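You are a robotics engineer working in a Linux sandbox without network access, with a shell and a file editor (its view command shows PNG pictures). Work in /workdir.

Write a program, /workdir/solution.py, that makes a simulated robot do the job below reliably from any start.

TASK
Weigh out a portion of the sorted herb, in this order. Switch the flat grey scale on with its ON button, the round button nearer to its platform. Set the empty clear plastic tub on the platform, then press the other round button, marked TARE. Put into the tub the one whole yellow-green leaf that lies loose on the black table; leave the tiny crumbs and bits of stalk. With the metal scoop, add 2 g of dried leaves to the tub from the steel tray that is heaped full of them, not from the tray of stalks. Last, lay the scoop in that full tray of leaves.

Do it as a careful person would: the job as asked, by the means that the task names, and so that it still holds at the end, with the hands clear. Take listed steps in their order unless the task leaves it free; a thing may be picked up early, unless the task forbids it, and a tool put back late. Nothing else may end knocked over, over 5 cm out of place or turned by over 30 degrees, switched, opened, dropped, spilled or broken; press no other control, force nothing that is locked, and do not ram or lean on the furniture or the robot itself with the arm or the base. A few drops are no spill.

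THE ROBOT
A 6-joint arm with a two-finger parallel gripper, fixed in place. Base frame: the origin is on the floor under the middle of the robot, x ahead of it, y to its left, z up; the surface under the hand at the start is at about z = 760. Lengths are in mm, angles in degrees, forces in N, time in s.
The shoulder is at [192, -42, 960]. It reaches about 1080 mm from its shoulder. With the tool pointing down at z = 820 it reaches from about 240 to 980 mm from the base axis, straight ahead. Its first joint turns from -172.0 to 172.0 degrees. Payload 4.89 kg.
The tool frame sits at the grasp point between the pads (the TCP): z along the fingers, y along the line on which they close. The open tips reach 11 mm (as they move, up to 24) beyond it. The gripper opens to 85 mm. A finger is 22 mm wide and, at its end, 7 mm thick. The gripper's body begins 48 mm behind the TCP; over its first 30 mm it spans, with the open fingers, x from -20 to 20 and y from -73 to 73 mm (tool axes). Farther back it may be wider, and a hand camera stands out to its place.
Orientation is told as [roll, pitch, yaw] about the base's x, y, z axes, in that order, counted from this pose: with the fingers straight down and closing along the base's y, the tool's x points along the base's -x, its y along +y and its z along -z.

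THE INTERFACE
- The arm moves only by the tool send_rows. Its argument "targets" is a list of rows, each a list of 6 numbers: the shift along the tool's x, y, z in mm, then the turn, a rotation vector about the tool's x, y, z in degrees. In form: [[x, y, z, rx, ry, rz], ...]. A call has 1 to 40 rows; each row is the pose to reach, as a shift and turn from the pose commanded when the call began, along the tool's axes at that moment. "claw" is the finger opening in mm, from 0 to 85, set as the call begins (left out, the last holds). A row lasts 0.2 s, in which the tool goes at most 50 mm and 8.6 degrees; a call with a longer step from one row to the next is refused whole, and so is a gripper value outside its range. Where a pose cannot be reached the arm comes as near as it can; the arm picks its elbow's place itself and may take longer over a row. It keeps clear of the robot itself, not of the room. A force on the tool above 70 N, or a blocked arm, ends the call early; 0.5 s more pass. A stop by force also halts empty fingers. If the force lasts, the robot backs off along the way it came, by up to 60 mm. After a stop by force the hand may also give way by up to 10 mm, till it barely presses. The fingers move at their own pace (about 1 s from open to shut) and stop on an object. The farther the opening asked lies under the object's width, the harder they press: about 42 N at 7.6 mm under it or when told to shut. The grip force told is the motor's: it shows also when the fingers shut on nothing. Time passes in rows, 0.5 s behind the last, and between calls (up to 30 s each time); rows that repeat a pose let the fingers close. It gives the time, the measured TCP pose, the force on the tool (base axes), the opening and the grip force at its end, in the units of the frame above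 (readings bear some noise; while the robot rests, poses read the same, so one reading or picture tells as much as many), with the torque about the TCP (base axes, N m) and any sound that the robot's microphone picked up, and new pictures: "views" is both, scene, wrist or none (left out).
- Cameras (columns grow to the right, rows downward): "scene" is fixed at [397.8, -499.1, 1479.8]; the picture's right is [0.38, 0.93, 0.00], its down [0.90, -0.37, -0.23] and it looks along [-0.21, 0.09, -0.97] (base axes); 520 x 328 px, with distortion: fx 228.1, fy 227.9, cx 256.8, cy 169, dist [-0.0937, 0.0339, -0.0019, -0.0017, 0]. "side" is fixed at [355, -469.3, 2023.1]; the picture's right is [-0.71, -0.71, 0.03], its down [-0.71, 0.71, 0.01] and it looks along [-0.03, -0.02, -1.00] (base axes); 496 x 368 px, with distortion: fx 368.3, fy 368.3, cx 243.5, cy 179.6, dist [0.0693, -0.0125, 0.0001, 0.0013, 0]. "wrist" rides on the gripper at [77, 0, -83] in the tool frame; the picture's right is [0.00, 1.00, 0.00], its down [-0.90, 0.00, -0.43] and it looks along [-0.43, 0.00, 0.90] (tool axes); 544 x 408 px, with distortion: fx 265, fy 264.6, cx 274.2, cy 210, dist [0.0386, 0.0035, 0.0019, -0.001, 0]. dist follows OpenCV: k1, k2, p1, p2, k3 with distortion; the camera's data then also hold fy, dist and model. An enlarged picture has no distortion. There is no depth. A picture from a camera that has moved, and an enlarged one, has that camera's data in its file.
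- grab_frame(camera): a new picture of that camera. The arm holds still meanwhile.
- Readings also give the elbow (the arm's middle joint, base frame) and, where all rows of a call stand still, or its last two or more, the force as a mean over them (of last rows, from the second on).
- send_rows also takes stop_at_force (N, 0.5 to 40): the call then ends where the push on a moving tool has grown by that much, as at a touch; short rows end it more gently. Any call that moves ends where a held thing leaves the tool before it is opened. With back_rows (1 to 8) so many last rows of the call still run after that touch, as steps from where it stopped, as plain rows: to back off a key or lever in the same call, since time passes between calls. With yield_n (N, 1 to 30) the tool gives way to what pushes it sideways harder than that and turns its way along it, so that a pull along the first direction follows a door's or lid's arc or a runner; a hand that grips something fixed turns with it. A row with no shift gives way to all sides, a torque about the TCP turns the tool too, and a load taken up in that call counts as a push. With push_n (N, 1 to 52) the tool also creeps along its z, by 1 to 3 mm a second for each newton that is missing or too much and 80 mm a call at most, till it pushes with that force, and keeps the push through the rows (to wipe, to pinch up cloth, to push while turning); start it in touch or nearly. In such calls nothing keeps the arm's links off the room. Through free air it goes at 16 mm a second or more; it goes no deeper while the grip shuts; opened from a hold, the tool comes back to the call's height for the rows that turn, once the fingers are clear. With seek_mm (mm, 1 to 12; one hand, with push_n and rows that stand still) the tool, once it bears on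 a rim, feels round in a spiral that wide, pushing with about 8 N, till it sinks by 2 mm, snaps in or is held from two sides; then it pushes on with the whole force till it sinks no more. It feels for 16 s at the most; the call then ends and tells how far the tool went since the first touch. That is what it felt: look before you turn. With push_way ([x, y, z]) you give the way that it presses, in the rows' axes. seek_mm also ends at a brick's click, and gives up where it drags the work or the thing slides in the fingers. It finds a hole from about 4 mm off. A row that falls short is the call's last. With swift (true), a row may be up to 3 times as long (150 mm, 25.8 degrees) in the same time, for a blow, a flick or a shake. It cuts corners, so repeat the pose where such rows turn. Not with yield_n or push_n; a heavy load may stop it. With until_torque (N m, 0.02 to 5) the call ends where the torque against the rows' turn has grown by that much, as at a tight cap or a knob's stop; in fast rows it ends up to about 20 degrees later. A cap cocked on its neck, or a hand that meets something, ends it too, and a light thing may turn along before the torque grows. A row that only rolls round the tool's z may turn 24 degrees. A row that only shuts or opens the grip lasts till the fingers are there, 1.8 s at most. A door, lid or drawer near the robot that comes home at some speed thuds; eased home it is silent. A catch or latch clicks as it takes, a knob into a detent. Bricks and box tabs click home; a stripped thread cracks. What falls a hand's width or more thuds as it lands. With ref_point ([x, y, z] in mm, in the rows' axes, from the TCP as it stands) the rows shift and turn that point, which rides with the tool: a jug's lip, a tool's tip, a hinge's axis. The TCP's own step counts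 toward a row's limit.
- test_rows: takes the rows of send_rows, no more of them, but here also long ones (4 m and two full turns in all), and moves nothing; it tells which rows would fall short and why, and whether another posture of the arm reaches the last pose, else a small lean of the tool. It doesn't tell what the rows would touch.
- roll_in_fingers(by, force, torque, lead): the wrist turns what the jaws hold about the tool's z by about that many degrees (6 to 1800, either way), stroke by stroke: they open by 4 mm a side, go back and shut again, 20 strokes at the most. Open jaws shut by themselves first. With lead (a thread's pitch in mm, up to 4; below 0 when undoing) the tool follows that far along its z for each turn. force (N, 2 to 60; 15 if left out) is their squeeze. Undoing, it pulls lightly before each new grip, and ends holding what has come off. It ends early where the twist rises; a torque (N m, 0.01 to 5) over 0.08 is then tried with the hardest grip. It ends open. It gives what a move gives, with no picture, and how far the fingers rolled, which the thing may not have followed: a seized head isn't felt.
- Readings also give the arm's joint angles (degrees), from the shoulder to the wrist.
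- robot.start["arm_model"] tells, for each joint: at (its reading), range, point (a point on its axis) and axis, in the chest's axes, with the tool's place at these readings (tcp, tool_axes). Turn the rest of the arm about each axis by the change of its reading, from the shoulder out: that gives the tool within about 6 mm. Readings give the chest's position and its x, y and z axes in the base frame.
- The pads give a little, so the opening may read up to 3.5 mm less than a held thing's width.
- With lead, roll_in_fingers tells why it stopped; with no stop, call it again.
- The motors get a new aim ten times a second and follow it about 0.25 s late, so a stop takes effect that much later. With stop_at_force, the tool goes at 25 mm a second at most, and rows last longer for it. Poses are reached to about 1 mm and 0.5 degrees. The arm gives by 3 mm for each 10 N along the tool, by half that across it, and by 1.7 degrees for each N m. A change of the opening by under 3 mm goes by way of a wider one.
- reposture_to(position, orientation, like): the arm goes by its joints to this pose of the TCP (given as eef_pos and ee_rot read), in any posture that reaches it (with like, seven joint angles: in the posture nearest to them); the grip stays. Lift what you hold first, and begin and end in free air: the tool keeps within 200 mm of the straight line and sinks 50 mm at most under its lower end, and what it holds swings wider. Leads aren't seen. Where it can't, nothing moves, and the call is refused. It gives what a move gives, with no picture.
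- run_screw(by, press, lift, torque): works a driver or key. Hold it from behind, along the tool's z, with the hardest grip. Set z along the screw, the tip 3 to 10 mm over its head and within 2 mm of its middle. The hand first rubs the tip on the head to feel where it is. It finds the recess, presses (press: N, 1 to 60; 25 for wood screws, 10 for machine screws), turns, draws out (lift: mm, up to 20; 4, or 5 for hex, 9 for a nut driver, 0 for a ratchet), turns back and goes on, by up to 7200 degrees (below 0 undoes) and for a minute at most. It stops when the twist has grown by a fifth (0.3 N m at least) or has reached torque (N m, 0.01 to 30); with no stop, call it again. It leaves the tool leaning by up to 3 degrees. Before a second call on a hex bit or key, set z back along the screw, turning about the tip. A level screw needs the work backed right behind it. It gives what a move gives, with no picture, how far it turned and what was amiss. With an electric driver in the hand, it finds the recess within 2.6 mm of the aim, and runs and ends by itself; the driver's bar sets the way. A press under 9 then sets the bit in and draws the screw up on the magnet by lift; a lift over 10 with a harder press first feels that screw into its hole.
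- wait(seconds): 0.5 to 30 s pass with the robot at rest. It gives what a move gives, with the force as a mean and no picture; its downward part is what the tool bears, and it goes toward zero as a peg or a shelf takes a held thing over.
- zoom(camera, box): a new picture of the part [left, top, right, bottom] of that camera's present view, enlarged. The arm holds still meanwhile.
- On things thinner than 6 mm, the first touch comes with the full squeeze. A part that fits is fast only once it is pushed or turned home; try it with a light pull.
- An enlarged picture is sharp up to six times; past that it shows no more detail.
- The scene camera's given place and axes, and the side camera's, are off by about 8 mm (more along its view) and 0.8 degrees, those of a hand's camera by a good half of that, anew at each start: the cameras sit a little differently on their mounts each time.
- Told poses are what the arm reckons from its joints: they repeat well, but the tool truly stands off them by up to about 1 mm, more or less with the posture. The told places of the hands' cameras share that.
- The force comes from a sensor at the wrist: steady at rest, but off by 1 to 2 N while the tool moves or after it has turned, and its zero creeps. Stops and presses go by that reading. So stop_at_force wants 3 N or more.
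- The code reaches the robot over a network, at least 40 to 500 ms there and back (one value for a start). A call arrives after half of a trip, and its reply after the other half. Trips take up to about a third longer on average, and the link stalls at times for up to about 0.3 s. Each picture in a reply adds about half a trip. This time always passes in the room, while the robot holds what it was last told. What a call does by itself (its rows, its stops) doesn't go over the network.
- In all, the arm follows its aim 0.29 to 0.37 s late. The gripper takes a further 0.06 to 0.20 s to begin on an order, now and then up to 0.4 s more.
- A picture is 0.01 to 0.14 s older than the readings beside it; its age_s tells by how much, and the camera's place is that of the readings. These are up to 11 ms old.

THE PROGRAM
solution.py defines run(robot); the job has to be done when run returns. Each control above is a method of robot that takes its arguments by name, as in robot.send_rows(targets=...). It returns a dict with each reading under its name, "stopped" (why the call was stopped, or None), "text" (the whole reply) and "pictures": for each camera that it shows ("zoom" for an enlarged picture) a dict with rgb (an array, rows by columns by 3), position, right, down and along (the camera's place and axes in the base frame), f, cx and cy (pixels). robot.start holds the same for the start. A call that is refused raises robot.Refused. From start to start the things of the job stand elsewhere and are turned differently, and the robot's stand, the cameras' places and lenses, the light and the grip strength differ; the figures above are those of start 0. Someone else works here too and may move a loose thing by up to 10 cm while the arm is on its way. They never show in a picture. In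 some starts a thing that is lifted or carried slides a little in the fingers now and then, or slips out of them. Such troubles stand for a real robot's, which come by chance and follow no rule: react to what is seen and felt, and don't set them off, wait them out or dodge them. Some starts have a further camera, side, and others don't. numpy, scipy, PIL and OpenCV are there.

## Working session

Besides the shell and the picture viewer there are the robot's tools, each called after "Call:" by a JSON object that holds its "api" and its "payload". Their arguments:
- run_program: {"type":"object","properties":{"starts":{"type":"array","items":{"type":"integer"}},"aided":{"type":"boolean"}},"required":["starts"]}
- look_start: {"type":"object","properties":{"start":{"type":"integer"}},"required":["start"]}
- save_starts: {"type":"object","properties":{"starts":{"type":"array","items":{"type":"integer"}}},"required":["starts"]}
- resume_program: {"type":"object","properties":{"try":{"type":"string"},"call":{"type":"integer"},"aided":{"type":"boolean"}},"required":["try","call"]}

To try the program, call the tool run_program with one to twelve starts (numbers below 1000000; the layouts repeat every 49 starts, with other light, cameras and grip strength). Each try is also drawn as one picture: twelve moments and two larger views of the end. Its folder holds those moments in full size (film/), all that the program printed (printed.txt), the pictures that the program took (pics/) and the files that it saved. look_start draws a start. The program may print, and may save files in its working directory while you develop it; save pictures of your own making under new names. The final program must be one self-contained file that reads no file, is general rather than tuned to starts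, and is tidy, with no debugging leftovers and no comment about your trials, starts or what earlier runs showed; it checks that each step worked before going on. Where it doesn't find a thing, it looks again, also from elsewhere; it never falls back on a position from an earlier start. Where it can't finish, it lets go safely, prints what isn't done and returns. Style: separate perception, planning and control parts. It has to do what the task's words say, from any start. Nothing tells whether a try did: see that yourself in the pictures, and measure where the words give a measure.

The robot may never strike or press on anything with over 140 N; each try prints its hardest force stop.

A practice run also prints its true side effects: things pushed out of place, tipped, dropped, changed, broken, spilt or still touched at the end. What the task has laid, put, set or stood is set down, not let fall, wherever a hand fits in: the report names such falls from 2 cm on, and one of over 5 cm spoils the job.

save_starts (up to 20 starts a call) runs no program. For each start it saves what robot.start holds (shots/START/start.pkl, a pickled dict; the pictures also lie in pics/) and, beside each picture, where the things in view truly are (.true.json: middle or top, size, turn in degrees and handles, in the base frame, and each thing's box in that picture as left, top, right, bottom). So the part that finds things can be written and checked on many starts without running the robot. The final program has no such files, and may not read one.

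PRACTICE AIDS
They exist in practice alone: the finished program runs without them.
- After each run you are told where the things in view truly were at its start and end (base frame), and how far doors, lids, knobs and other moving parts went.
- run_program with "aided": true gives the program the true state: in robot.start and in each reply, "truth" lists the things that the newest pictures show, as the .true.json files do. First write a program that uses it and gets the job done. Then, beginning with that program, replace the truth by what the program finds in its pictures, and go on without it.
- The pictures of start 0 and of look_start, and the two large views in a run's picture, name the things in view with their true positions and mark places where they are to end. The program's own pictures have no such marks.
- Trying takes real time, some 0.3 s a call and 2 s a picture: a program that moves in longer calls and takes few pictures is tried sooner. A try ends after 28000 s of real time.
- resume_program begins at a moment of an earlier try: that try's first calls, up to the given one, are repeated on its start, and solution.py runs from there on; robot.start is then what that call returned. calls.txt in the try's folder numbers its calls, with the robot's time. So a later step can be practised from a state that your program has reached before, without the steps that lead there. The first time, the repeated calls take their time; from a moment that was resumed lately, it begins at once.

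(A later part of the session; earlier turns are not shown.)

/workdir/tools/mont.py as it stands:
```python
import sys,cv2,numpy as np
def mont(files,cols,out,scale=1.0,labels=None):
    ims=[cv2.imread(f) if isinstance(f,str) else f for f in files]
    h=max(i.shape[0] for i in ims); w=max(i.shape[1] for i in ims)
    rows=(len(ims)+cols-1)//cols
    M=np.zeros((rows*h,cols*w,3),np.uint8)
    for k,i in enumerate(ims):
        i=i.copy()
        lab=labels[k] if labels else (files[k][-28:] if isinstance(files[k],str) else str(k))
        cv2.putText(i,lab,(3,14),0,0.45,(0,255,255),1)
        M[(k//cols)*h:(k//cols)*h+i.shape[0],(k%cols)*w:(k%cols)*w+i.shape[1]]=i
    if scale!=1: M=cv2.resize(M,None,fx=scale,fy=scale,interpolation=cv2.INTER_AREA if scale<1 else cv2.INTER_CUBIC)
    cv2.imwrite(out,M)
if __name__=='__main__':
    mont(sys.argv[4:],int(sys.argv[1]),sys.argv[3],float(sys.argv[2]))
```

Call:
{"api": "run_program", "payload": {"starts": [4,10,12,13,19,22,24,27], "aided": true}}

```text
start 4: the program ran to its end; ended at 342 s after 127 calls; force stops 0; side effects: none; picture: runs/015_start4/film.png
truly, at the start (base frame, mm): scale power button middle [584.0, -265.0, 777.0], slid to -0.0 (shut 0.0, open 2.0); weighing tub middle [503.0, -633.0, 782.0], turned -84.0 degrees; scale platform top [681.0, -250.0, 781.0], turned -90.0 degrees; scale tare button middle [562.0, -265.0, 777.0], slid to -0.0 (shut 0.0, open 2.0); stemmed leaf middle [598.0, -19.0, 763.0], turned 137.0 degrees; tea scoop middle [587.0, 220.0, 777.0], turned 122.0 degrees; herb tray middle [941.0, 44.0, 782.0], turned -90.0 degrees; herb tray top [941.0, 44.0, 763.0], turned -90.0 degrees
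truly, at the end (base frame, mm): scale power button middle [584.0, -265.0, 777.0], slid to -0.0 (shut 0.0, open 2.0); weighing tub middle [681.0, -250.0, 803.0], turned 0.0 degrees; scale platform top [681.0, -250.0, 781.0], turned -90.0 degrees; scale tare button middle [562.0, -265.0, 777.0], slid to -0.0 (shut 0.0, open 2.0); stemmed leaf middle [598.0, -19.0, 763.0], turned 137.0 degrees; tea scoop middle [888.0, 25.0, 784.0], turned -140.0 degrees; herb tray middle [941.0, 44.0, 782.0], turned -90.0 degrees; herb tray top [941.0, 44.0, 763.0], turned -90.0 degrees; kitchen scale middle [650.0, -250.0, 770.0], turned -90.0 degrees; stalk end middle [752.0, -152.0, 761.0], turned 60.0 degrees; leaf crumb middle [800.0, -330.0, 761.0], turned -80.0 degrees; leaf crumb middle [752.0, -10.0, 761.0], turned 70.0 degrees; stalk tray middle [966.0, -185.0, 782.0], turned -90.0 degrees; small screw lid middle [760.0, -590.0, 767.0], turned -90.0 degrees
truly, parts that move: scale power button slides from 0 (shut) to 2 (open) mm: -0 at the start, -0 to 1.3 on the way, -0 at the end; scale tare button slides from 0 (shut) to 2 (open) mm: -0 at the start, -0 to -0 on the way, -0 at the end; syrup pump slides from 0 (shut) to 13 (open) mm: -0 at the start, -0 to -0 on the way, -0 at the end
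   stop: stopped in row 7: the force on the tool changed by as much as was asked; the commanded pos [583.2, -264.4, 801.0] [0.1, 0.1, 1.2]
   stop: stopped in row 8: the force on the tool changed by as much as was asked; the commanded pos [609.9, -249.6, 825.9] [0.3, 0.4, 0.2]

start 10: the program ran to its end; ended at 377 s after 131 calls; force stops 0; side effects: none; picture: runs/015_start10/film.png
truly, at the start (base frame, mm): scale power button middle [583.0, -315.0, 777.0], slid to -0.0 (shut 0.0, open 2.0); weighing tub middle [553.0, -627.0, 782.0], turned -128.0 degrees; scale platform top [681.0, -300.0, 781.0], turned -90.0 degrees; scale tare button middle [562.0, -315.0, 777.0], slid to -0.0 (shut 0.0, open 2.0); stemmed leaf middle [622.0, -44.0, 763.0], turned 82.0 degrees; tea scoop middle [615.0, 216.0, 777.0], turned -99.0 degrees; herb tray middle [941.0, -6.0, 782.0], turned -90.0 degrees; herb tray top [941.0, -6.0, 763.0], turned -90.0 degrees; kitchen scale middle [650.0, -300.0, 770.0], turned -90.0 degrees
truly, at the end (base frame, mm): scale power button middle [583.0, -315.0, 777.0], slid to -0.0 (shut 0.0, open 2.0); weighing tub middle [682.0, -300.0, 803.0], turned -180.0 degrees; scale platform top [681.0, -300.0, 781.0], turned -90.0 degrees; scale tare button middle [562.0, -315.0, 777.0], slid to -0.0 (shut 0.0, open 2.0); stemmed leaf middle [622.0, -44.0, 763.0], turned 82.0 degrees; tea scoop middle [888.0, -17.0, 784.0], turned -143.0 degrees; herb tray middle [941.0, -6.0, 782.0], turned -90.0 degrees; herb tray top [941.0, -6.0, 763.0], turned -90.0 degrees; kitchen scale middle [650.0, -300.0, 770.0], turned -90.0 degrees; stalk end middle [752.0, -202.0, 761.0], turned 60.0 degrees; leaf crumb middle [800.0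, -380.0, 761.0], turned -80.0 degrees; leaf crumb middle [752.0, -60.0, 761.0], turned 70.0 degrees; stalk tray middle [966.0, -236.0, 782.0], turned -90.0 degrees; small screw lid middle [760.0, -640.0, 767.0], turned -90.0 degrees
truly, parts that move: scale power button slides from 0 (shut) to 2 (open) mm: -0 at the start, -0 to 1.2 on the way, -0 at the end; scale tare button slides from 0 (shut) to 2 (open) mm: -0 at the start, -0 to 1.2 on the way, -0 at the end; syrup pump slides from 0 (shut) to 13 (open) mm: -0 at the start, -0 to -0 on the way, -0 at the end
   stop: stopped in row 8: the force on the tool changed by as much as was asked; the commanded pos [583.2, -314.4, 801.3] [-0.4, 0.3, 1.5]
   stop: stopped in row 7: the force on the tool changed by as much as was asked; the commanded pos [610.5, -299.8, 826.2] [0.1, 0.3, 0.6]
   stop: stopped in row 8: the force on the tool changed by as much as was asked; the commanded pos [561.8, -314.7, 801.3] [-0.4, -0.3, 1.8]

start 12: the program ran to its end; ended at 311 s after 127 calls; force stops 0; side effects: none; picture: runs/015_start12/film.png
truly, at the start (base frame, mm): weighing tub middle [476.0, -575.0, 782.0], turned -5.0 degrees; scale platform top [581.0, -250.0, 781.0], turned -90.0 degrees; stemmed leaf middle [541.0, -86.0, 763.0], turned -44.0 degrees; tea scoop middle [404.0, 55.0, 777.0], turned -164.0 degrees; herb tray middle [841.0, 44.0, 782.0], turned -90.0 degrees; herb tray top [841.0, 44.0, 763.0], turned -90.0 degrees; leaf jar middle [788.0, 291.0, 886.0], turned -78.0 degrees
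truly, at the end (base frame, mm): scale power button middle [483.0, -265.0, 777.0], slid to -0.0 (shut 0.0, open 2.0); weighing tub middle [581.0, -250.0, 803.0], turned 0.0 degrees; scale platform top [581.0, -250.0, 781.0], turned -90.0 degrees; scale tare button middle [462.0, -265.0, 777.0], slid to -0.0 (shut 0.0, open 2.0); stemmed leaf middle [541.0, -86.0, 763.0], turned -44.0 degrees; tea scoop middle [404.0, 55.0, 777.0], turned -164.0 degrees; herb tray middle [841.0, 44.0, 782.0], turned -90.0 degrees; herb tray top [841.0, 44.0, 763.0], turned -90.0 degrees; kitchen scale middle [550.0, -250.0, 770.0], turned -90.0 degrees; stalk end middle [652.0, -152.0, 761.0], turned 60.0 degrees; leaf crumb middle [700.0, -330.0, 761.0], turned -80.0 degrees; leaf crumb middle [652.0, -10.0, 761.0], turned 70.0 degrees; stalk tray middle [866.0, -186.0, 782.0], turned -90.0 degrees; small screw lid middle [660.0, -590.0, 767.0], turned -90.0 degrees
truly, parts that move: syrup pump slides from 0 (shut) to 13 (open) mm: -0 at the start, -0 to -0 on the way, -0 at the end; scale power button slides from 0 (shut) to 2 (open) mm: -0 at the start, -0 to -0 on the way, -0 at the end; scale tare button slides from 0 (shut) to 2 (open) mm: -0 at the start, -0 to -0 on the way, -0 at the end
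   stop: stopped in row 7: the force on the tool changed by as much as was asked; the commanded pos [483.2, -265.5, 801.3] [-0.1, -0.2, 1.0]
   stop: stopped in row 7: the force on the tool changed by as much as was asked; the commanded pos [510.2, -250.6, 826.0] [-0.6, 0.3, -0.2]

start 13: the program ran to its end; ended at 334 s after 131 calls; force stops 0; side effects: none; picture: runs/015_start13/film.png
truly, at the start (base frame, mm): scale power button middle [534.0, -315.0, 777.0], slid to -0.0 (shut 0.0, open 2.0); weighing tub middle [446.0, -603.0, 782.0], turned 1.0 degrees; scale platform top [631.0, -300.0, 781.0], turned -90.0 degrees; scale tare button middle [512.0, -315.0, 777.0], slid to -0.0 (shut 0.0, open 2.0); stemmed leaf middle [639.0, 84.0, 763.0], turned -129.0 degrees; tea scoop middle [509.0, 12.0, 777.0], turned -127.0 degrees; herb tray middle [891.0, -6.0, 782.0], turned -90.0 degrees; herb tray top [891.0, -6.0, 763.0], turned -90.0 degrees; kitchen scale middle [600.0, -300.0, 770.0], turned -90.0 degrees
truly, at the end (base frame, mm): scale power button middle [534.0, -315.0, 777.0], slid to -0.0 (shut 0.0, open 2.0); weighing tub middle [631.0, -300.0, 803.0], turned 0.0 degrees; scale platform top [631.0, -300.0, 781.0], turned -90.0 degrees; scale tare button middle [512.0, -315.0, 777.0], slid to -0.0 (shut 0.0, open 2.0); stemmed leaf middle [639.0, 83.0, 763.0], turned -128.0 degrees; tea scoop middle [849.0, -31.0, 784.0], turned -133.0 degrees; herb tray middle [891.0, -6.0, 782.0], turned -90.0 degrees; herb tray top [891.0, -6.0, 763.0], turned -90.0 degrees; kitchen scale middle [600.0, -300.0, 770.0], turned -90.0 degrees; stalk end middle [702.0, -202.0, 761.0], turned 60.0 degrees; leaf crumb middle [750.0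, -380.0, 761.0], turned -80.0 degrees; leaf crumb middle [702.0, -60.0, 761.0], turned 70.0 degrees; stalk tray middle [916.0, -235.0, 782.0], turned -90.0 degrees; small screw lid middle [710.0, -640.0, 767.0], turned -90.0 degrees
truly, parts that move: scale power button slides from 0 (shut) to 2 (open) mm: -0 at the start, -0 to 1.3 on the way, -0 at the end; scale tare button slides from 0 (shut) to 2 (open) mm: -0 at the start, -0 to 1.3 on the way, -0 at the end; syrup pump slides from 0 (shut) to 13 (open) mm: -0 at the start, -0 to -0 on the way, -0 at the end
   stop: stopped in row 8: the force on the tool changed by as much as was asked; the commanded pos [533.0, -315.2, 801.0] [0.3, 0.3, 1.8]
   stop: stopped in row 7: the force on the tool changed by as much as was asked; the commanded pos [560.1, -300.0, 826.0] [0.3, 0.1, 0.3]
   stop: stopped in row 7: the force on the tool changed by as much as was asked; the commanded pos [511.6, -315.2, 801.5] [0.4, -0.2, 1.1]

start 19: the program ran to its end; ended at 361 s after 127 calls; force stops 0; side effects: none; picture: runs/015_start19/film.png
truly, at the start (base frame, mm): weighing tub middle [524.0, -605.0, 782.0], turned -100.0 degrees; scale platform top [631.0, -250.0, 781.0], turned -90.0 degrees; scale tare button middle [512.0, -265.0, 777.0], slid to -0.0 (shut 0.0, open 2.0); stemmed leaf middle [538.0, -29.0, 763.0], turned 157.0 degrees; tea scoop middle [568.0, -108.0, 777.0], turned 7.0 degrees; herb tray middle [891.0, 44.0, 782.0], turned -90.0 degrees; herb tray top [891.0, 44.0, 763.0], turned -90.0 degrees
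truly, at the end (base frame, mm): scale power button middle [534.0, -265.0, 777.0], slid to -0.0 (shut 0.0, open 2.0); weighing tub middle [631.0, -251.0, 803.0], turned -180.0 degrees; scale platform top [631.0, -250.0, 781.0], turned -90.0 degrees; scale tare button middle [512.0, -265.0, 777.0], slid to -0.0 (shut 0.0, open 2.0); stemmed leaf middle [538.0, -29.0, 763.0], turned 157.0 degrees; tea scoop middle [843.0, 24.0, 789.0], turned -138.0 degrees; herb tray middle [891.0, 46.0, 782.0], turned -91.0 degrees; herb tray top [891.0, 46.0, 763.0], turned -91.0 degrees; kitchen scale middle [600.0, -250.0, 770.0], turned -90.0 degrees; stalk end middle [702.0, -152.0, 761.0], turned 60.0 degrees; leaf crumb middle [750.0, -330.0, 761.0], turned -80.0 degrees; leaf crumb middle [702.0, -10.0, 761.0], turned 70.0 degrees; stalk tray middle [916.0, -185.0, 782.0], turned -90.0 degrees; small screw lid middle [710.0, -590.0, 767.0], turned -90.0 degrees
truly, parts that move: scale tare button slides from 0 (shut) to 2 (open) mm: -0 at the start, -0 to -0 on the way, -0 at the end; syrup pump slides from 0 (shut) to 13 (open) mm: -0 at the start, -0 to -0 on the way, -0 at the end; scale power button slides from 0 (shut) to 2 (open) mm: -0 at the start, -0 to -0 on the way, -0 at the end
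   stop: stopped in row 7: the force on the tool changed by as much as was asked; the commanded pos [532.7, -264.9, 801.5] [-0.1, 0.1, 1.5]
   stop: stopped in row 8: the force on the tool changed by as much as was asked; the commanded pos [560.4, -249.9, 825.3] [-0.5, 0.2, 0.4]

start 22: the program ran to its end; ended at 327 s after 131 calls; force stops 0; side effects: none; picture: runs/015_start22/film.png
truly, at the start (base frame, mm): scale power button middle [534.0, -265.0, 777.0], slid to -0.0 (shut 0.0, open 2.0); weighing tub middle [482.0, -581.0, 782.0], turned 112.0 degrees; scale platform top [631.0, -250.0, 781.0], turned -90.0 degrees; scale tare button middle [512.0, -265.0, 777.0], slid to -0.0 (shut 0.0, open 2.0); stemmed leaf middle [653.0, -80.0, 763.0], turned -109.0 degrees; tea scoop middle [461.0, 58.0, 777.0], turned -3.0 degrees; herb tray middle [891.0, 44.0, 782.0], turned -90.0 degrees; herb tray top [891.0, 44.0, 763.0], turned -90.0 degrees; kitchen scale middle [600.0, -250.0, 770.0], turned -90.0 degrees
truly, at the end (base frame, mm): scale power button middle [534.0, -265.0, 777.0], slid to -0.0 (shut 0.0, open 2.0); weighing tub middle [632.0, -250.0, 803.0], turned 180.0 degrees; scale platform top [631.0, -250.0, 781.0], turned -90.0 degrees; scale tare button middle [512.0, -265.0, 777.0], slid to -0.0 (shut 0.0, open 2.0); stemmed leaf middle [653.0, -80.0, 763.0], turned -109.0 degrees; tea scoop middle [839.0, 25.0, 789.0], turned -138.0 degrees; herb tray middle [891.0, 45.0, 782.0], turned -91.0 degrees; herb tray top [891.0, 45.0, 763.0], turned -91.0 degrees; kitchen scale middle [600.0, -250.0, 770.0], turned -90.0 degrees; stalk end middle [702.0, -152.0, 761.0], turned 60.0 degrees; leaf crumb middle [750.0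, -330.0, 761.0], turned -80.0 degrees; leaf crumb middle [702.0, -10.0, 761.0], turned 70.0 degrees; stalk tray middle [916.0, -185.0, 782.0], turned -90.0 degrees; small screw lid middle [710.0, -590.0, 767.0], turned -90.0 degrees
truly, parts that move: scale power button slides from 0 (shut) to 2 (open) mm: -0 at the start, -0 to 1.2 on the way, -0 at the end; scale tare button slides from 0 (shut) to 2 (open) mm: -0 at the start, -0 to 1.3 on the way, -0 at the end; syrup pump slides from 0 (shut) to 13 (open) mm: -0 at the start, -0 to -0 on the way, -0 at the end
   stop: stopped in row 7: the force on the tool changed by as much as was asked; the commanded pos [533.3, -264.9, 801.5] [-0.4, 0.2, 1.3]
   stop: stopped in row 7: the force on the tool changed by as much as was asked; the commanded pos [560.5, -250.2, 826.0] [0.5, -0.5, -0.1]
   stop: stopped in row 8: the force on the tool changed by as much as was asked; the commanded pos [512.0, -265.3, 801.4] [-0.3, 0.1, 1.5]

start 24: the program crashed; ended at 70 s after 31 calls; force stops 0; side effects: scoop is still touched; picture: runs/015_start24/film.png
truly, at the start (base frame, mm): weighing tub middle [473.0, -590.0, 782.0], turned 159.0 degrees; scale platform top [631.0, -250.0, 781.0], turned -90.0 degrees; stemmed leaf middle [452.0, -25.0, 763.0], turned 55.0 degrees; tea scoop middle [561.0, 22.0, 777.0], turned 107.0 degrees; herb tray middle [891.0, 44.0, 782.0], turned -90.0 degrees; herb tray top [891.0, 44.0, 763.0], turned -90.0 degrees; leaf jar middle [838.0, 291.0, 886.0], turned -78.0 degrees
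truly, at the end (base frame, mm): weighing tub middle [632.0, -250.0, 803.0], turned 180.0 degrees; scale platform top [631.0, -250.0, 781.0], turned -90.0 degrees; stemmed leaf middle [452.0, -25.0, 763.0], turned 55.0 degrees; tea scoop middle [798.0, -42.0, 819.0], turned -95.0 degrees; herb tray middle [891.0, 44.0, 782.0], turned -90.0 degrees; herb tray top [891.0, 44.0, 763.0], turned -90.0 degrees; leaf crumb middle [722.0, -90.0, 761.0], turned -40.0 degrees; leaf crumb middle [702.0, -10.0, 761.0], turned 70.0 degrees; stalk tray middle [916.0, -185.0, 782.0], turned -90.0 degrees; stalk end middle [689.0, 42.0, 761.0], turned -55.0 degrees; kitchen scale middle [600.0, -250.0, 770.0], turned -90.0 degrees; leaf jar middle [838.0, 291.0, 886.0], turned -78.0 degrees; screw lid middle [1019.0, 226.0, 772.0], turned -60.0 degrees; ikat cloth middle [1103.0, -290.0, 1099.0], its own corners [[1108.0, 308.0, 770.0], [1103.0, -916.0, 768.0], [1106.0, -930.0, 1422.0], [1106.0, 423.0, 1422.0]], 3% lying open
   stop: stopped in row 8: the force on the tool changed by as much as was asked; the commanded pos [532.8, -265.0, 800.8] [0.5, -0.6, 0.7]
   stop: stopped in row 8: the force on the tool changed by as much as was asked; the commanded pos [560.1, -250.1, 825.9] [0.3, 0.3, 0.3]
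   stop: stopped in row 3: the force on the tool changed by as much as was asked; the commanded pos [548.5, 63.8, 790.0] [-0.2, -0.1, 0.4]
   stop: stopped in row 7: the held thing left the tool; the commanded pose is now the measured one [830.7, -39.4, 837.6] [2.4, 1.9, 0.5]
Traceback (most recent call last):
  File "solution.py", line 314, in run
    go(Y.at([x,50,150]),-40,speed=20,spin=6)
    ~~^^^^^^^^^^^^^^^^^^^^^^^^^^^^^^^^^^^^^^
  File "solution.py", line 302, in go
    a.move(t-R@tip,R,pivot=tip,**kw)
    ~~~~~~^^^^^^^^^^^^^^^^^^^^^^^^^^
  File "solution.py", line 218, in move
    return self.send(self._line(position, axes, speed, spin, pivot, long_way, ease), **options)
           ~~~~~~~~~^^^^^^^^^^^^^^^^^^^^^^^^^^^^^^^^^^^^^^^^^^^^^^^^^^^^^^^^^^^^^^^^^^^^^^^^^^^
  File "solution.py", line 189, in send
    self._after_stop([(self.position, self.axes)] + batch)
    ~~~~~~~~~~~~~~~~^^^^^^^^^^^^^^^^^^^^^^^^^^^^^^^^^^^^^^
  File "solution.py", line 199, in _after_stop
    raise Dropped()
<run_path>.Dropped

start 27: the program ran to its end; ended at 344 s after 131 calls; force stops 0; side effects: none; picture: runs/015_start27/film.png
truly, at the start (base frame, mm): scale power button middle [533.0, -265.0, 777.0], slid to -0.0 (shut 0.0, open 2.0); weighing tub middle [467.0, -607.0, 782.0], turned 74.0 degrees; scale platform top [631.0, -250.0, 781.0], turned -90.0 degrees; scale tare button middle [512.0, -265.0, 777.0], slid to -0.0 (shut 0.0, open 2.0); stemmed leaf middle [509.0, 163.0, 763.0], turned -38.0 degrees; tea scoop middle [565.0, -13.0, 777.0], turned -93.0 degrees; herb tray middle [891.0, 44.0, 782.0], turned -90.0 degrees; herb tray top [891.0, 44.0, 763.0], turned -90.0 degrees; kitchen scale middle [600.0, -250.0, 770.0], turned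 -90.0 degrees; stalk end middle [702.0, -152.0, 761.0], turned 60.0 degrees; stalk end middle [689.0, 41.0, 761.0], turned -55.0 degrees
truly, at the end (base frame, mm): scale power button middle [533.0, -265.0, 777.0], slid to -0.0 (shut 0.0, open 2.0); weighing tub middle [632.0, -250.0, 803.0], turned 0.0 degrees; scale platform top [631.0, -250.0, 781.0], turned -90.0 degrees; scale tare button middle [512.0, -265.0, 777.0], slid to -0.0 (shut 0.0, open 2.0); stemmed leaf middle [509.0, 163.0, 763.0], turned -38.0 degrees; tea scoop middle [826.0, 23.0, 785.0], turned -141.0 degrees; herb tray middle [891.0, 45.0, 782.0], turned -90.0 degrees; herb tray top [891.0, 45.0, 763.0], turned -90.0 degrees; kitchen scale middle [600.0, -250.0, 770.0], turned -90.0 degrees; stalk end middle [702.0, -152.0, 761.0], turned 60.0 degrees; leaf crumb middle [750.0, -330.0, 761.0], turned -80.0 degrees; leaf crumb middle [702.0, -10.0, 761.0], turned 70.0 degrees; stalk tray middle [916.0, -186.0, 782.0], turned -90.0 degrees; small screw lid middle [710.0, -590.0, 767.0], turned -90.0 degrees
truly, parts that move: scale power button slides from 0 (shut) to 2 (open) mm: -0 at the start, -0 to 1.3 on the way, -0 at the end; scale tare button slides from 0 (shut) to 2 (open) mm: -0 at the start, -0 to 1.2 on the way, -0 at the end; syrup pump slides from 0 (shut) to 13 (open) mm: -0 at the start, -0 to -0 on the way, -0 at the end
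   stop: stopped in row 7: the force on the tool changed by as much as was asked; the commanded pos [533.3, -265.0, 801.1] [0.6, -0.1, 1.8]
   stop: stopped in row 7: the force on the tool changed by as much as was asked; the commanded pos [560.5, -250.4, 826.1] [0.0, 0.1, 0.7]
   stop: stopped in row 7: the force on the tool changed by as much as was asked; the commanded pos [512.5, -265.1, 801.1] [0.1, 0.1, 1.3]
```

```bash
cd /workdir && python3 tools/mont.py 6 0.52 view/r15_a.png runs/015_start{4,19,10,22}/c?_d_zoom.png; python3 tools/mont.py 6 0.5 view/r15_b.png runs/015_start{13,27}/c?_d_zoom.png; python3 tools/mont.py 6 0.47 view/r15_c.png runs/015_start{4,19,10,22}/c?_c_look.png; head -12 runs/015_start12/log.txt; head -30 runs/015_start12/calls.txt | tr '\n' ';'
```

```text
[200. 234. 110.] 35 0 61 0.0 47.3 [-0.4, -2.3, 0.7]
[200. 234.  40.] 35 0 61 0.0 48.8 [-0.1, -1.5, 0.3]
[200. 249.  11.] 35 0 61 0.0 51.0 [-0.2, -1.4, 0.5]
[200. 319.  11.] 30 0 64 0.0 53.9 [0.1, -0.9, 0.3]
[200. 329.  50.] 0 0 72 0.0 58.3 [1.0, 1.3, 0.3]
[200. 344. 150.] -40 0 69 0.0 61.0 [2.6, 1.9, 0.3]
[200. 344. 140.] -10 0 73 0.0 65.4 [1.1, 0.2, -0.6]
[ 10. -10. 130.] -10 0 65 0.0 70.5 [1.5, 0.8, 0.5]
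[ 10. -20.  85.] 30 0 60 0.0 72.5 [1.1, -0.3, -0.3]
[ 10. -20.  72.] 95 0 12 0.0 75.9 [-0.8, -4.3, 0.9]
[  0.   0. 130.] 10 0 29 0.0 83.6 [1.3, -0.3, 0.2]
[150. 110. 200.] -5 0 76 0.0 86.0 [0.8, 1.1, 0.1]
1 0.1 s grab_frame;2 1.3 s send_rows;3 4.6 s send_rows;4 5.8 s send_rows;5 7.9 s send_rows;6 9.2 s send_rows;7 11.4 s send_rows;8 12.5 s send_rows;9 14.3 s send_rows;10 16.2 s send_rows;11 18.2 s send_rows;12 21.4 s send_rows;13 22.9 s send_rows;14 25.0 s send_rows;15 26.8 s send_rows;16 28.5 s send_rows;17 29.6 s send_rows;18 32.4 s send_rows;19 33.8 s send_rows;20 34.7 s send_rows;21 36.1 s send_rows;22 37.8 s send_rows;23 39.4 s send_rows;24 41.9 s send_rows;25 44.9 s send_rows;26 47.3 s send_rows;27 48.8 s send_rows;28 51.0 s send_rows;29 53.9 s send_rows;30 58.3 s send_rows;
```

View /workdir/view/r15_c.png

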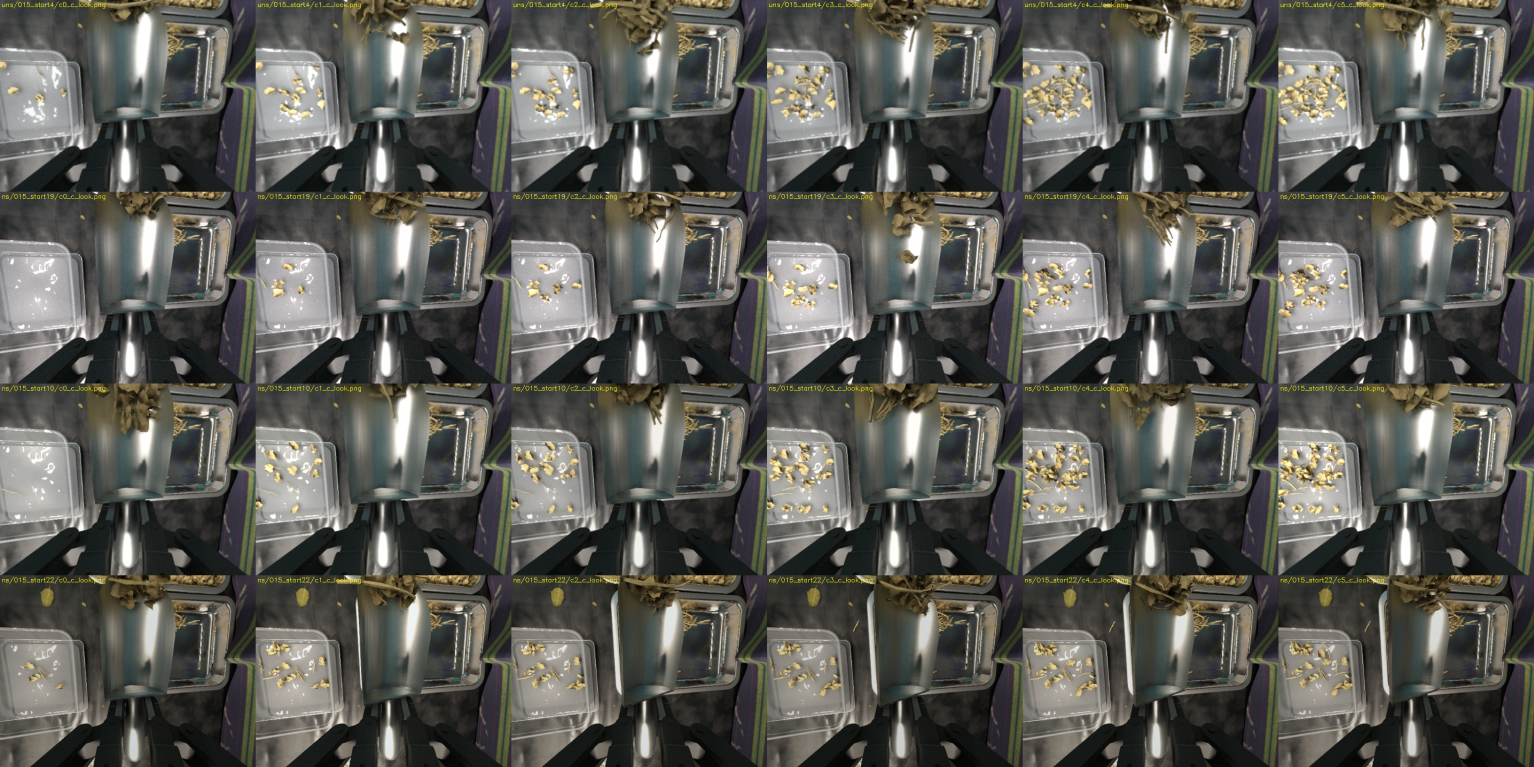

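```bash
cd /workdir && python3 tools/mont.py 3 1.0 view/r15_f.png runs/015_start{4,19,10,13,22,27}/final_zoom.png; ls -la --time-style=full-iso runs/015_start4/log.txt runs/015_start4/film.png runs/015_start10/film.png
```

```text
-rw-r--r-- 1 agent agent 1674093 1970-01-01 00:00:00.000000000 +0000 runs/015_start10/film.png
-rw-r--r-- 1 agent agent 1663865 1970-01-01 00:00:00.000000000 +0000 runs/015_start4/film.png
-rw-r--r-- 1 agent agent    4007 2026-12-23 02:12:01.692944554 +0000 runs/015_start4/log.txt
```

View /workdir/view/r15_f.png

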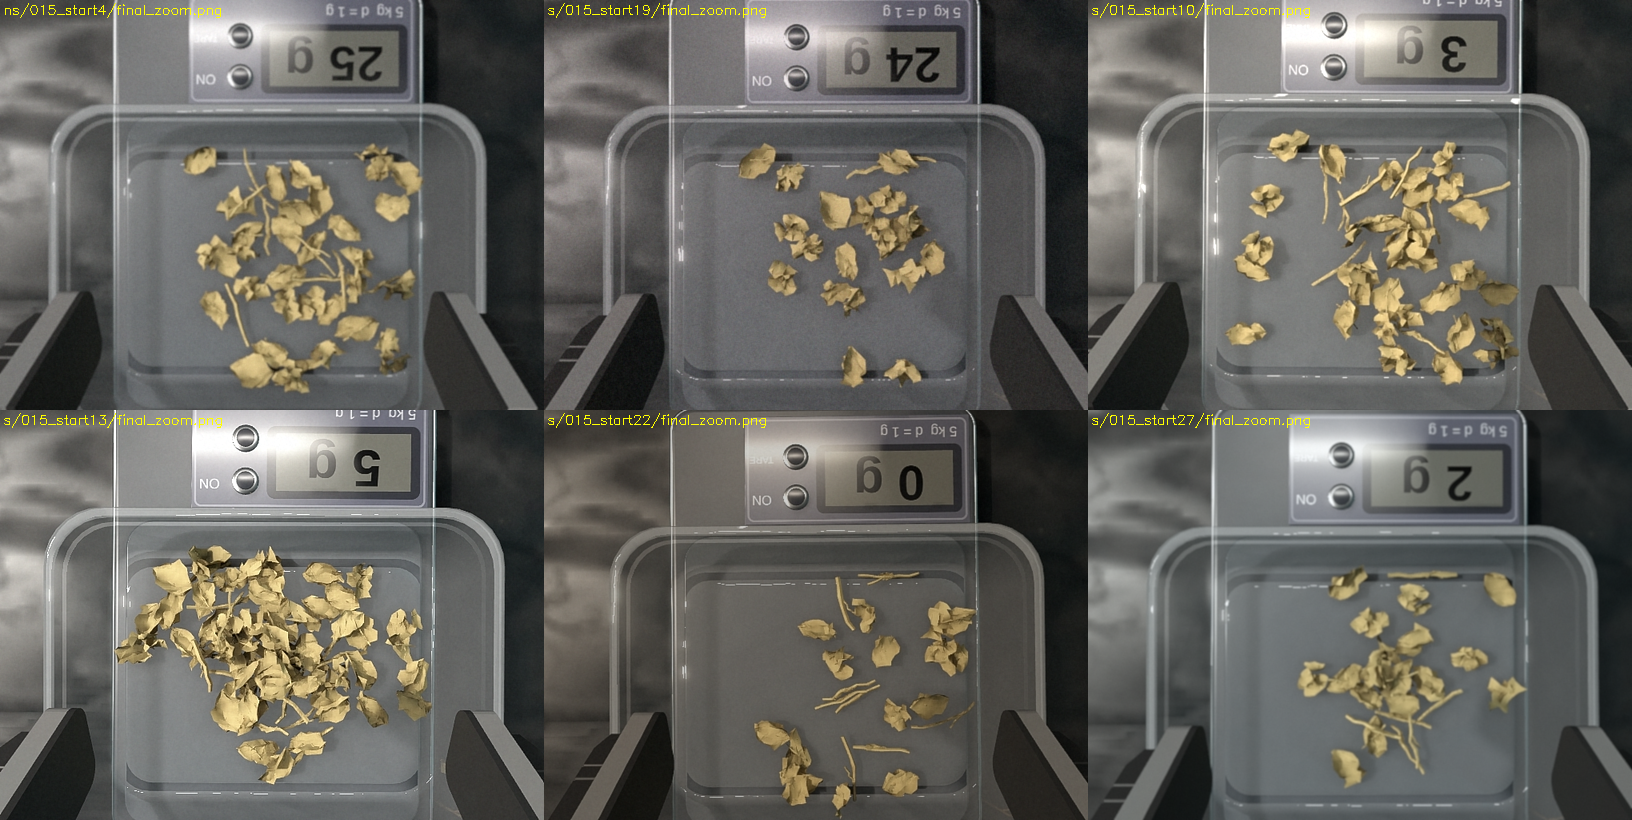

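```bash
cd /workdir && python3 - <<'E'
import sys,glob,cv2,numpy as np
sys.path.insert(0,'tools'); from mont import mont
ims=[];lab=[]
for s in (19,10,22):
    fs=sorted(glob.glob(f'runs/014_start{s}/w*.png'))[:10]
    for f in fs:
        i=cv2.imread(f)[:270,170:380]; ims.append(np.clip(i*1.5,0,255).astype(np.uint8)); lab.append(f'{s} '+f.split('/')[-1][4:-4])
    for k in range(10-len(fs)): ims.append(ims[-1]*0); lab.append('')
mont(ims,10,'view/a.png',0.75,lab)
E
ls runs/015_start12/film runs/015_start12/pics | head -30 | tr '\n' ' '; ls runs/00[3-9]*/pics | grep -c zoom; ls view | tr '\n' ' '
```

```text
runs/015_start12/film: 00_0s.png 01_18s.png 02_38s.png 03_58s.png 04_76s.png 05_97s.png 06_129s.png 07_157s.png 08_189s.png 09_223s.png 10_266s.png 11_311s.png  runs/015_start12/pics: 000_scene.json 000_scene.png 000_side.json 000_side.png 000_wrist.json 000_wrist.png 001_side.json 001_side.png 031_wrist.json 031_wrist.png 041_wrist.json 041_wrist.png 050_wrist.json 050_wrist.png 053_wrist.json 30
a.png b.png c.png r13.png r14_10_w.png r14_10_z.png r14_19_w.png r14_19_z.png r14_22_w.png r14_22_z.png r14_24_w.png r14_24_z.png r14_27_w.png r14_27_z.png r14_4_w.png r14_4_z.png r14_final.png r15_a.png r15_b.png r15_c.png r15_f.png 
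```

View /workdir/view/a.png

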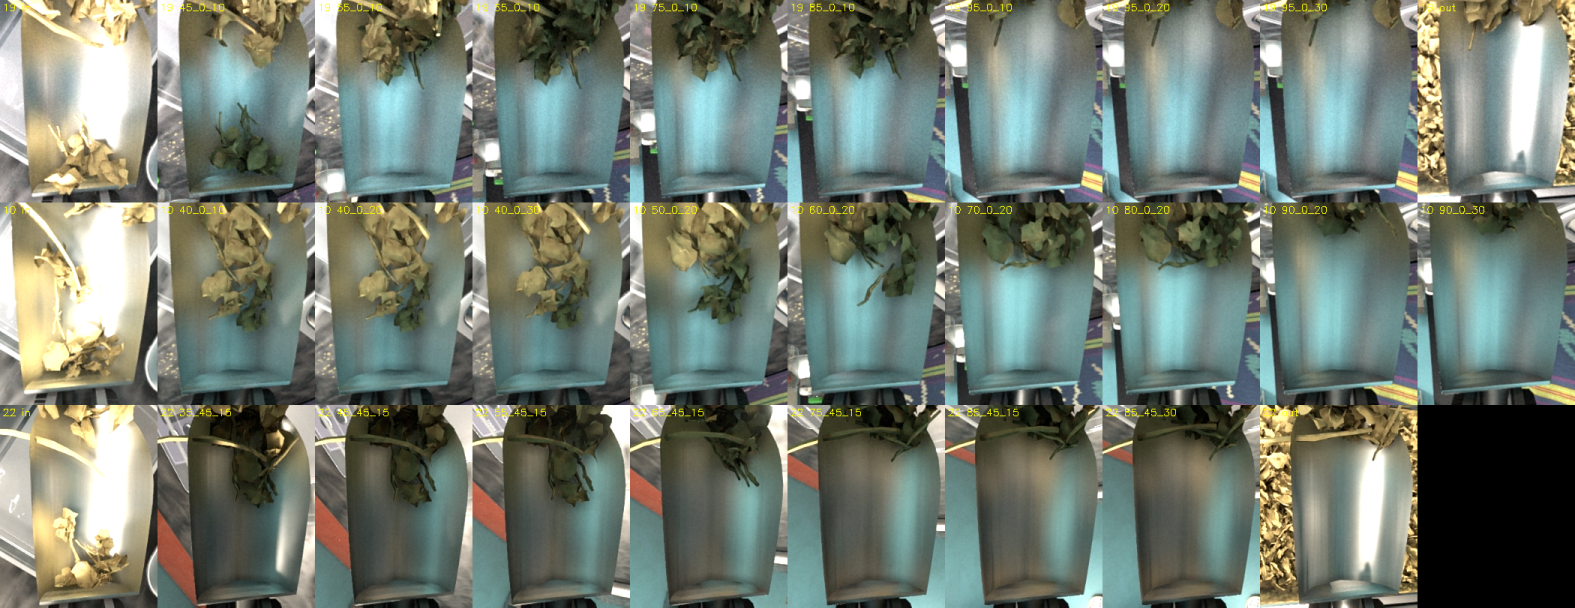

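```bash
cd /workdir && cat runs/015_start24/log.txt; cat runs/014_start24/printed.txt | cut -c1-160; head -8 runs/014_start24/log.txt | cut -c1-40; ls runs/015_start24/film runs/015_start24/pics | tr '\n' ' '; python3 - <<'E'
import pickle,numpy as np
s=pickle.load(open('shots/12/start.pkl','rb')); m=s['arm_model']
for k in m: print(k,m[k])
E
cut -c1-60 runs/015_start22/log.txt | awk 'NR%12==4' 
```

```text
[200. 234. 110.] 35 0 61 2.4 57.5 [-2.0, 3.4, -1.0]
[200. 234.  40.] 35 0 61 1.9 59.1 [-1.9, 3.2, 2.4]
[200. 249.  11.] 35 0 60 2.4 61.4 [1.2, -2.3, 7.8]
[200. 304.  11.] 30 0 64 3.2 64.0 [0.0, -0.6, 8.8]
[200. 314.  50.] 0 0 69 5.9 68.5 [9.7, 2.4, 28.5]
   stop: stopped in row 8: the force on the tool changed by as much as was asked; the commanded pos [532.8, -265.8, 800.7] [0.2, -0.5, 0.7]
   stop: stopped in row 7: the force on the tool changed by as much as was asked; the commanded pos [560.3, -250.0, 825.9] [0.3, -0.2, 0.4]
   stop: stopped in row 8: the force on the tool changed by as much as was asked; the commanded pos [511.9, -265.2, 800.8] [0.1, -0.1, 1.5]
[210. 234. 110.] 35 0 61 18.4 [-11.2, 38
[210. 234.  40.] 35 0 61 18.4 [-11.2, 42
[210. 249.  11.] 35 0 60 18.4 [-10.1, 44
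[210. 294.  11.] 30 0 65 18.4 [-8.5, 44.
[210. 304.  50.] 0 0 67 18.4 [-19.1, 44.
[210. 344. 150.] -40 0 63 18.4 [-25.2, 4
[210. 344. 140.] -10 0 68 18.4 [-19.3, 4
[  0.   0. 130.] -10 0 58 18.4 [-44.4, 4
runs/015_start24/film: 00_0s.png 01_6s.png 02_12s.png 03_19s.png 04_26s.png 05_36s.png 06_42s.png 07_48s.png 08_55s.png 09_61s.png 10_68s.png 11_70s.png  runs/015_start24/pics: 000_scene.json 000_scene.png 000_side.json 000_side.png 000_wrist.json 000_wrist.png 001_side.json 001_side.png 032_wrist.json 032_wrist.png at [8.25, -0.63, 0.0, 93.86, 93.24, 90.01, 8.25]
range [[-170.0, 170.0], [-95.0, 112.0], [0.0, 0.0], [2.0, 164.0], [-66.0, 273.0], [-170.0, 170.0], [-175.0, 175.0]]
point [[60.0, 0.0, 0.0], [40.2, 136.6, 0.0], [40.2, 136.6, 0.0], [54.4, 6.3, 425.0], [441.7, 62.5, 402.9], [423.5, 188.1, 402.9], [522.5, 202.5, 302.9]]
axis [[0.0, 0.0, 1.0], [-0.1436, 0.9896, 0.0], [0.0, 0.0, 0.0], [-0.1436, 0.9896, 0.0], [0.1436, -0.9896, 0.0], [-0.9896, -0.1436, 0.0], [0.0001, -0.0002, -1.0]]
slides [False, False, False, False, False, False, False]
tcp [522.5, 202.4, 160.8]
tool_axes [[-1.0, -0.0001, -0.0001], [-0.0001, 1.0, -0.0002], [0.0001, -0.0002, -1.0]]
[200. 304.  11.] 30 0 64 18.5 63.4 [0.0, -0.4, -1.3]
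[260. 304.  11.] 30 0 62 18.5 106.4 [-0.3, -0.7, -0.9]
[160. 304.  11.] 30 0 65 17.8 150.4 [0.0, -0.3, -1.0]
[230. 319.  11.] 30 0 64 17.1 193.1 [0.2, -0.2, -0.9]
[180. 319.  11.] 30 0 64 17.1 237.3 [-0.4, -0.4, -0.1]
[210. 299.  11.] 30 0 65 17.1 279.7 [0.0, -0.4, -0.5]
```

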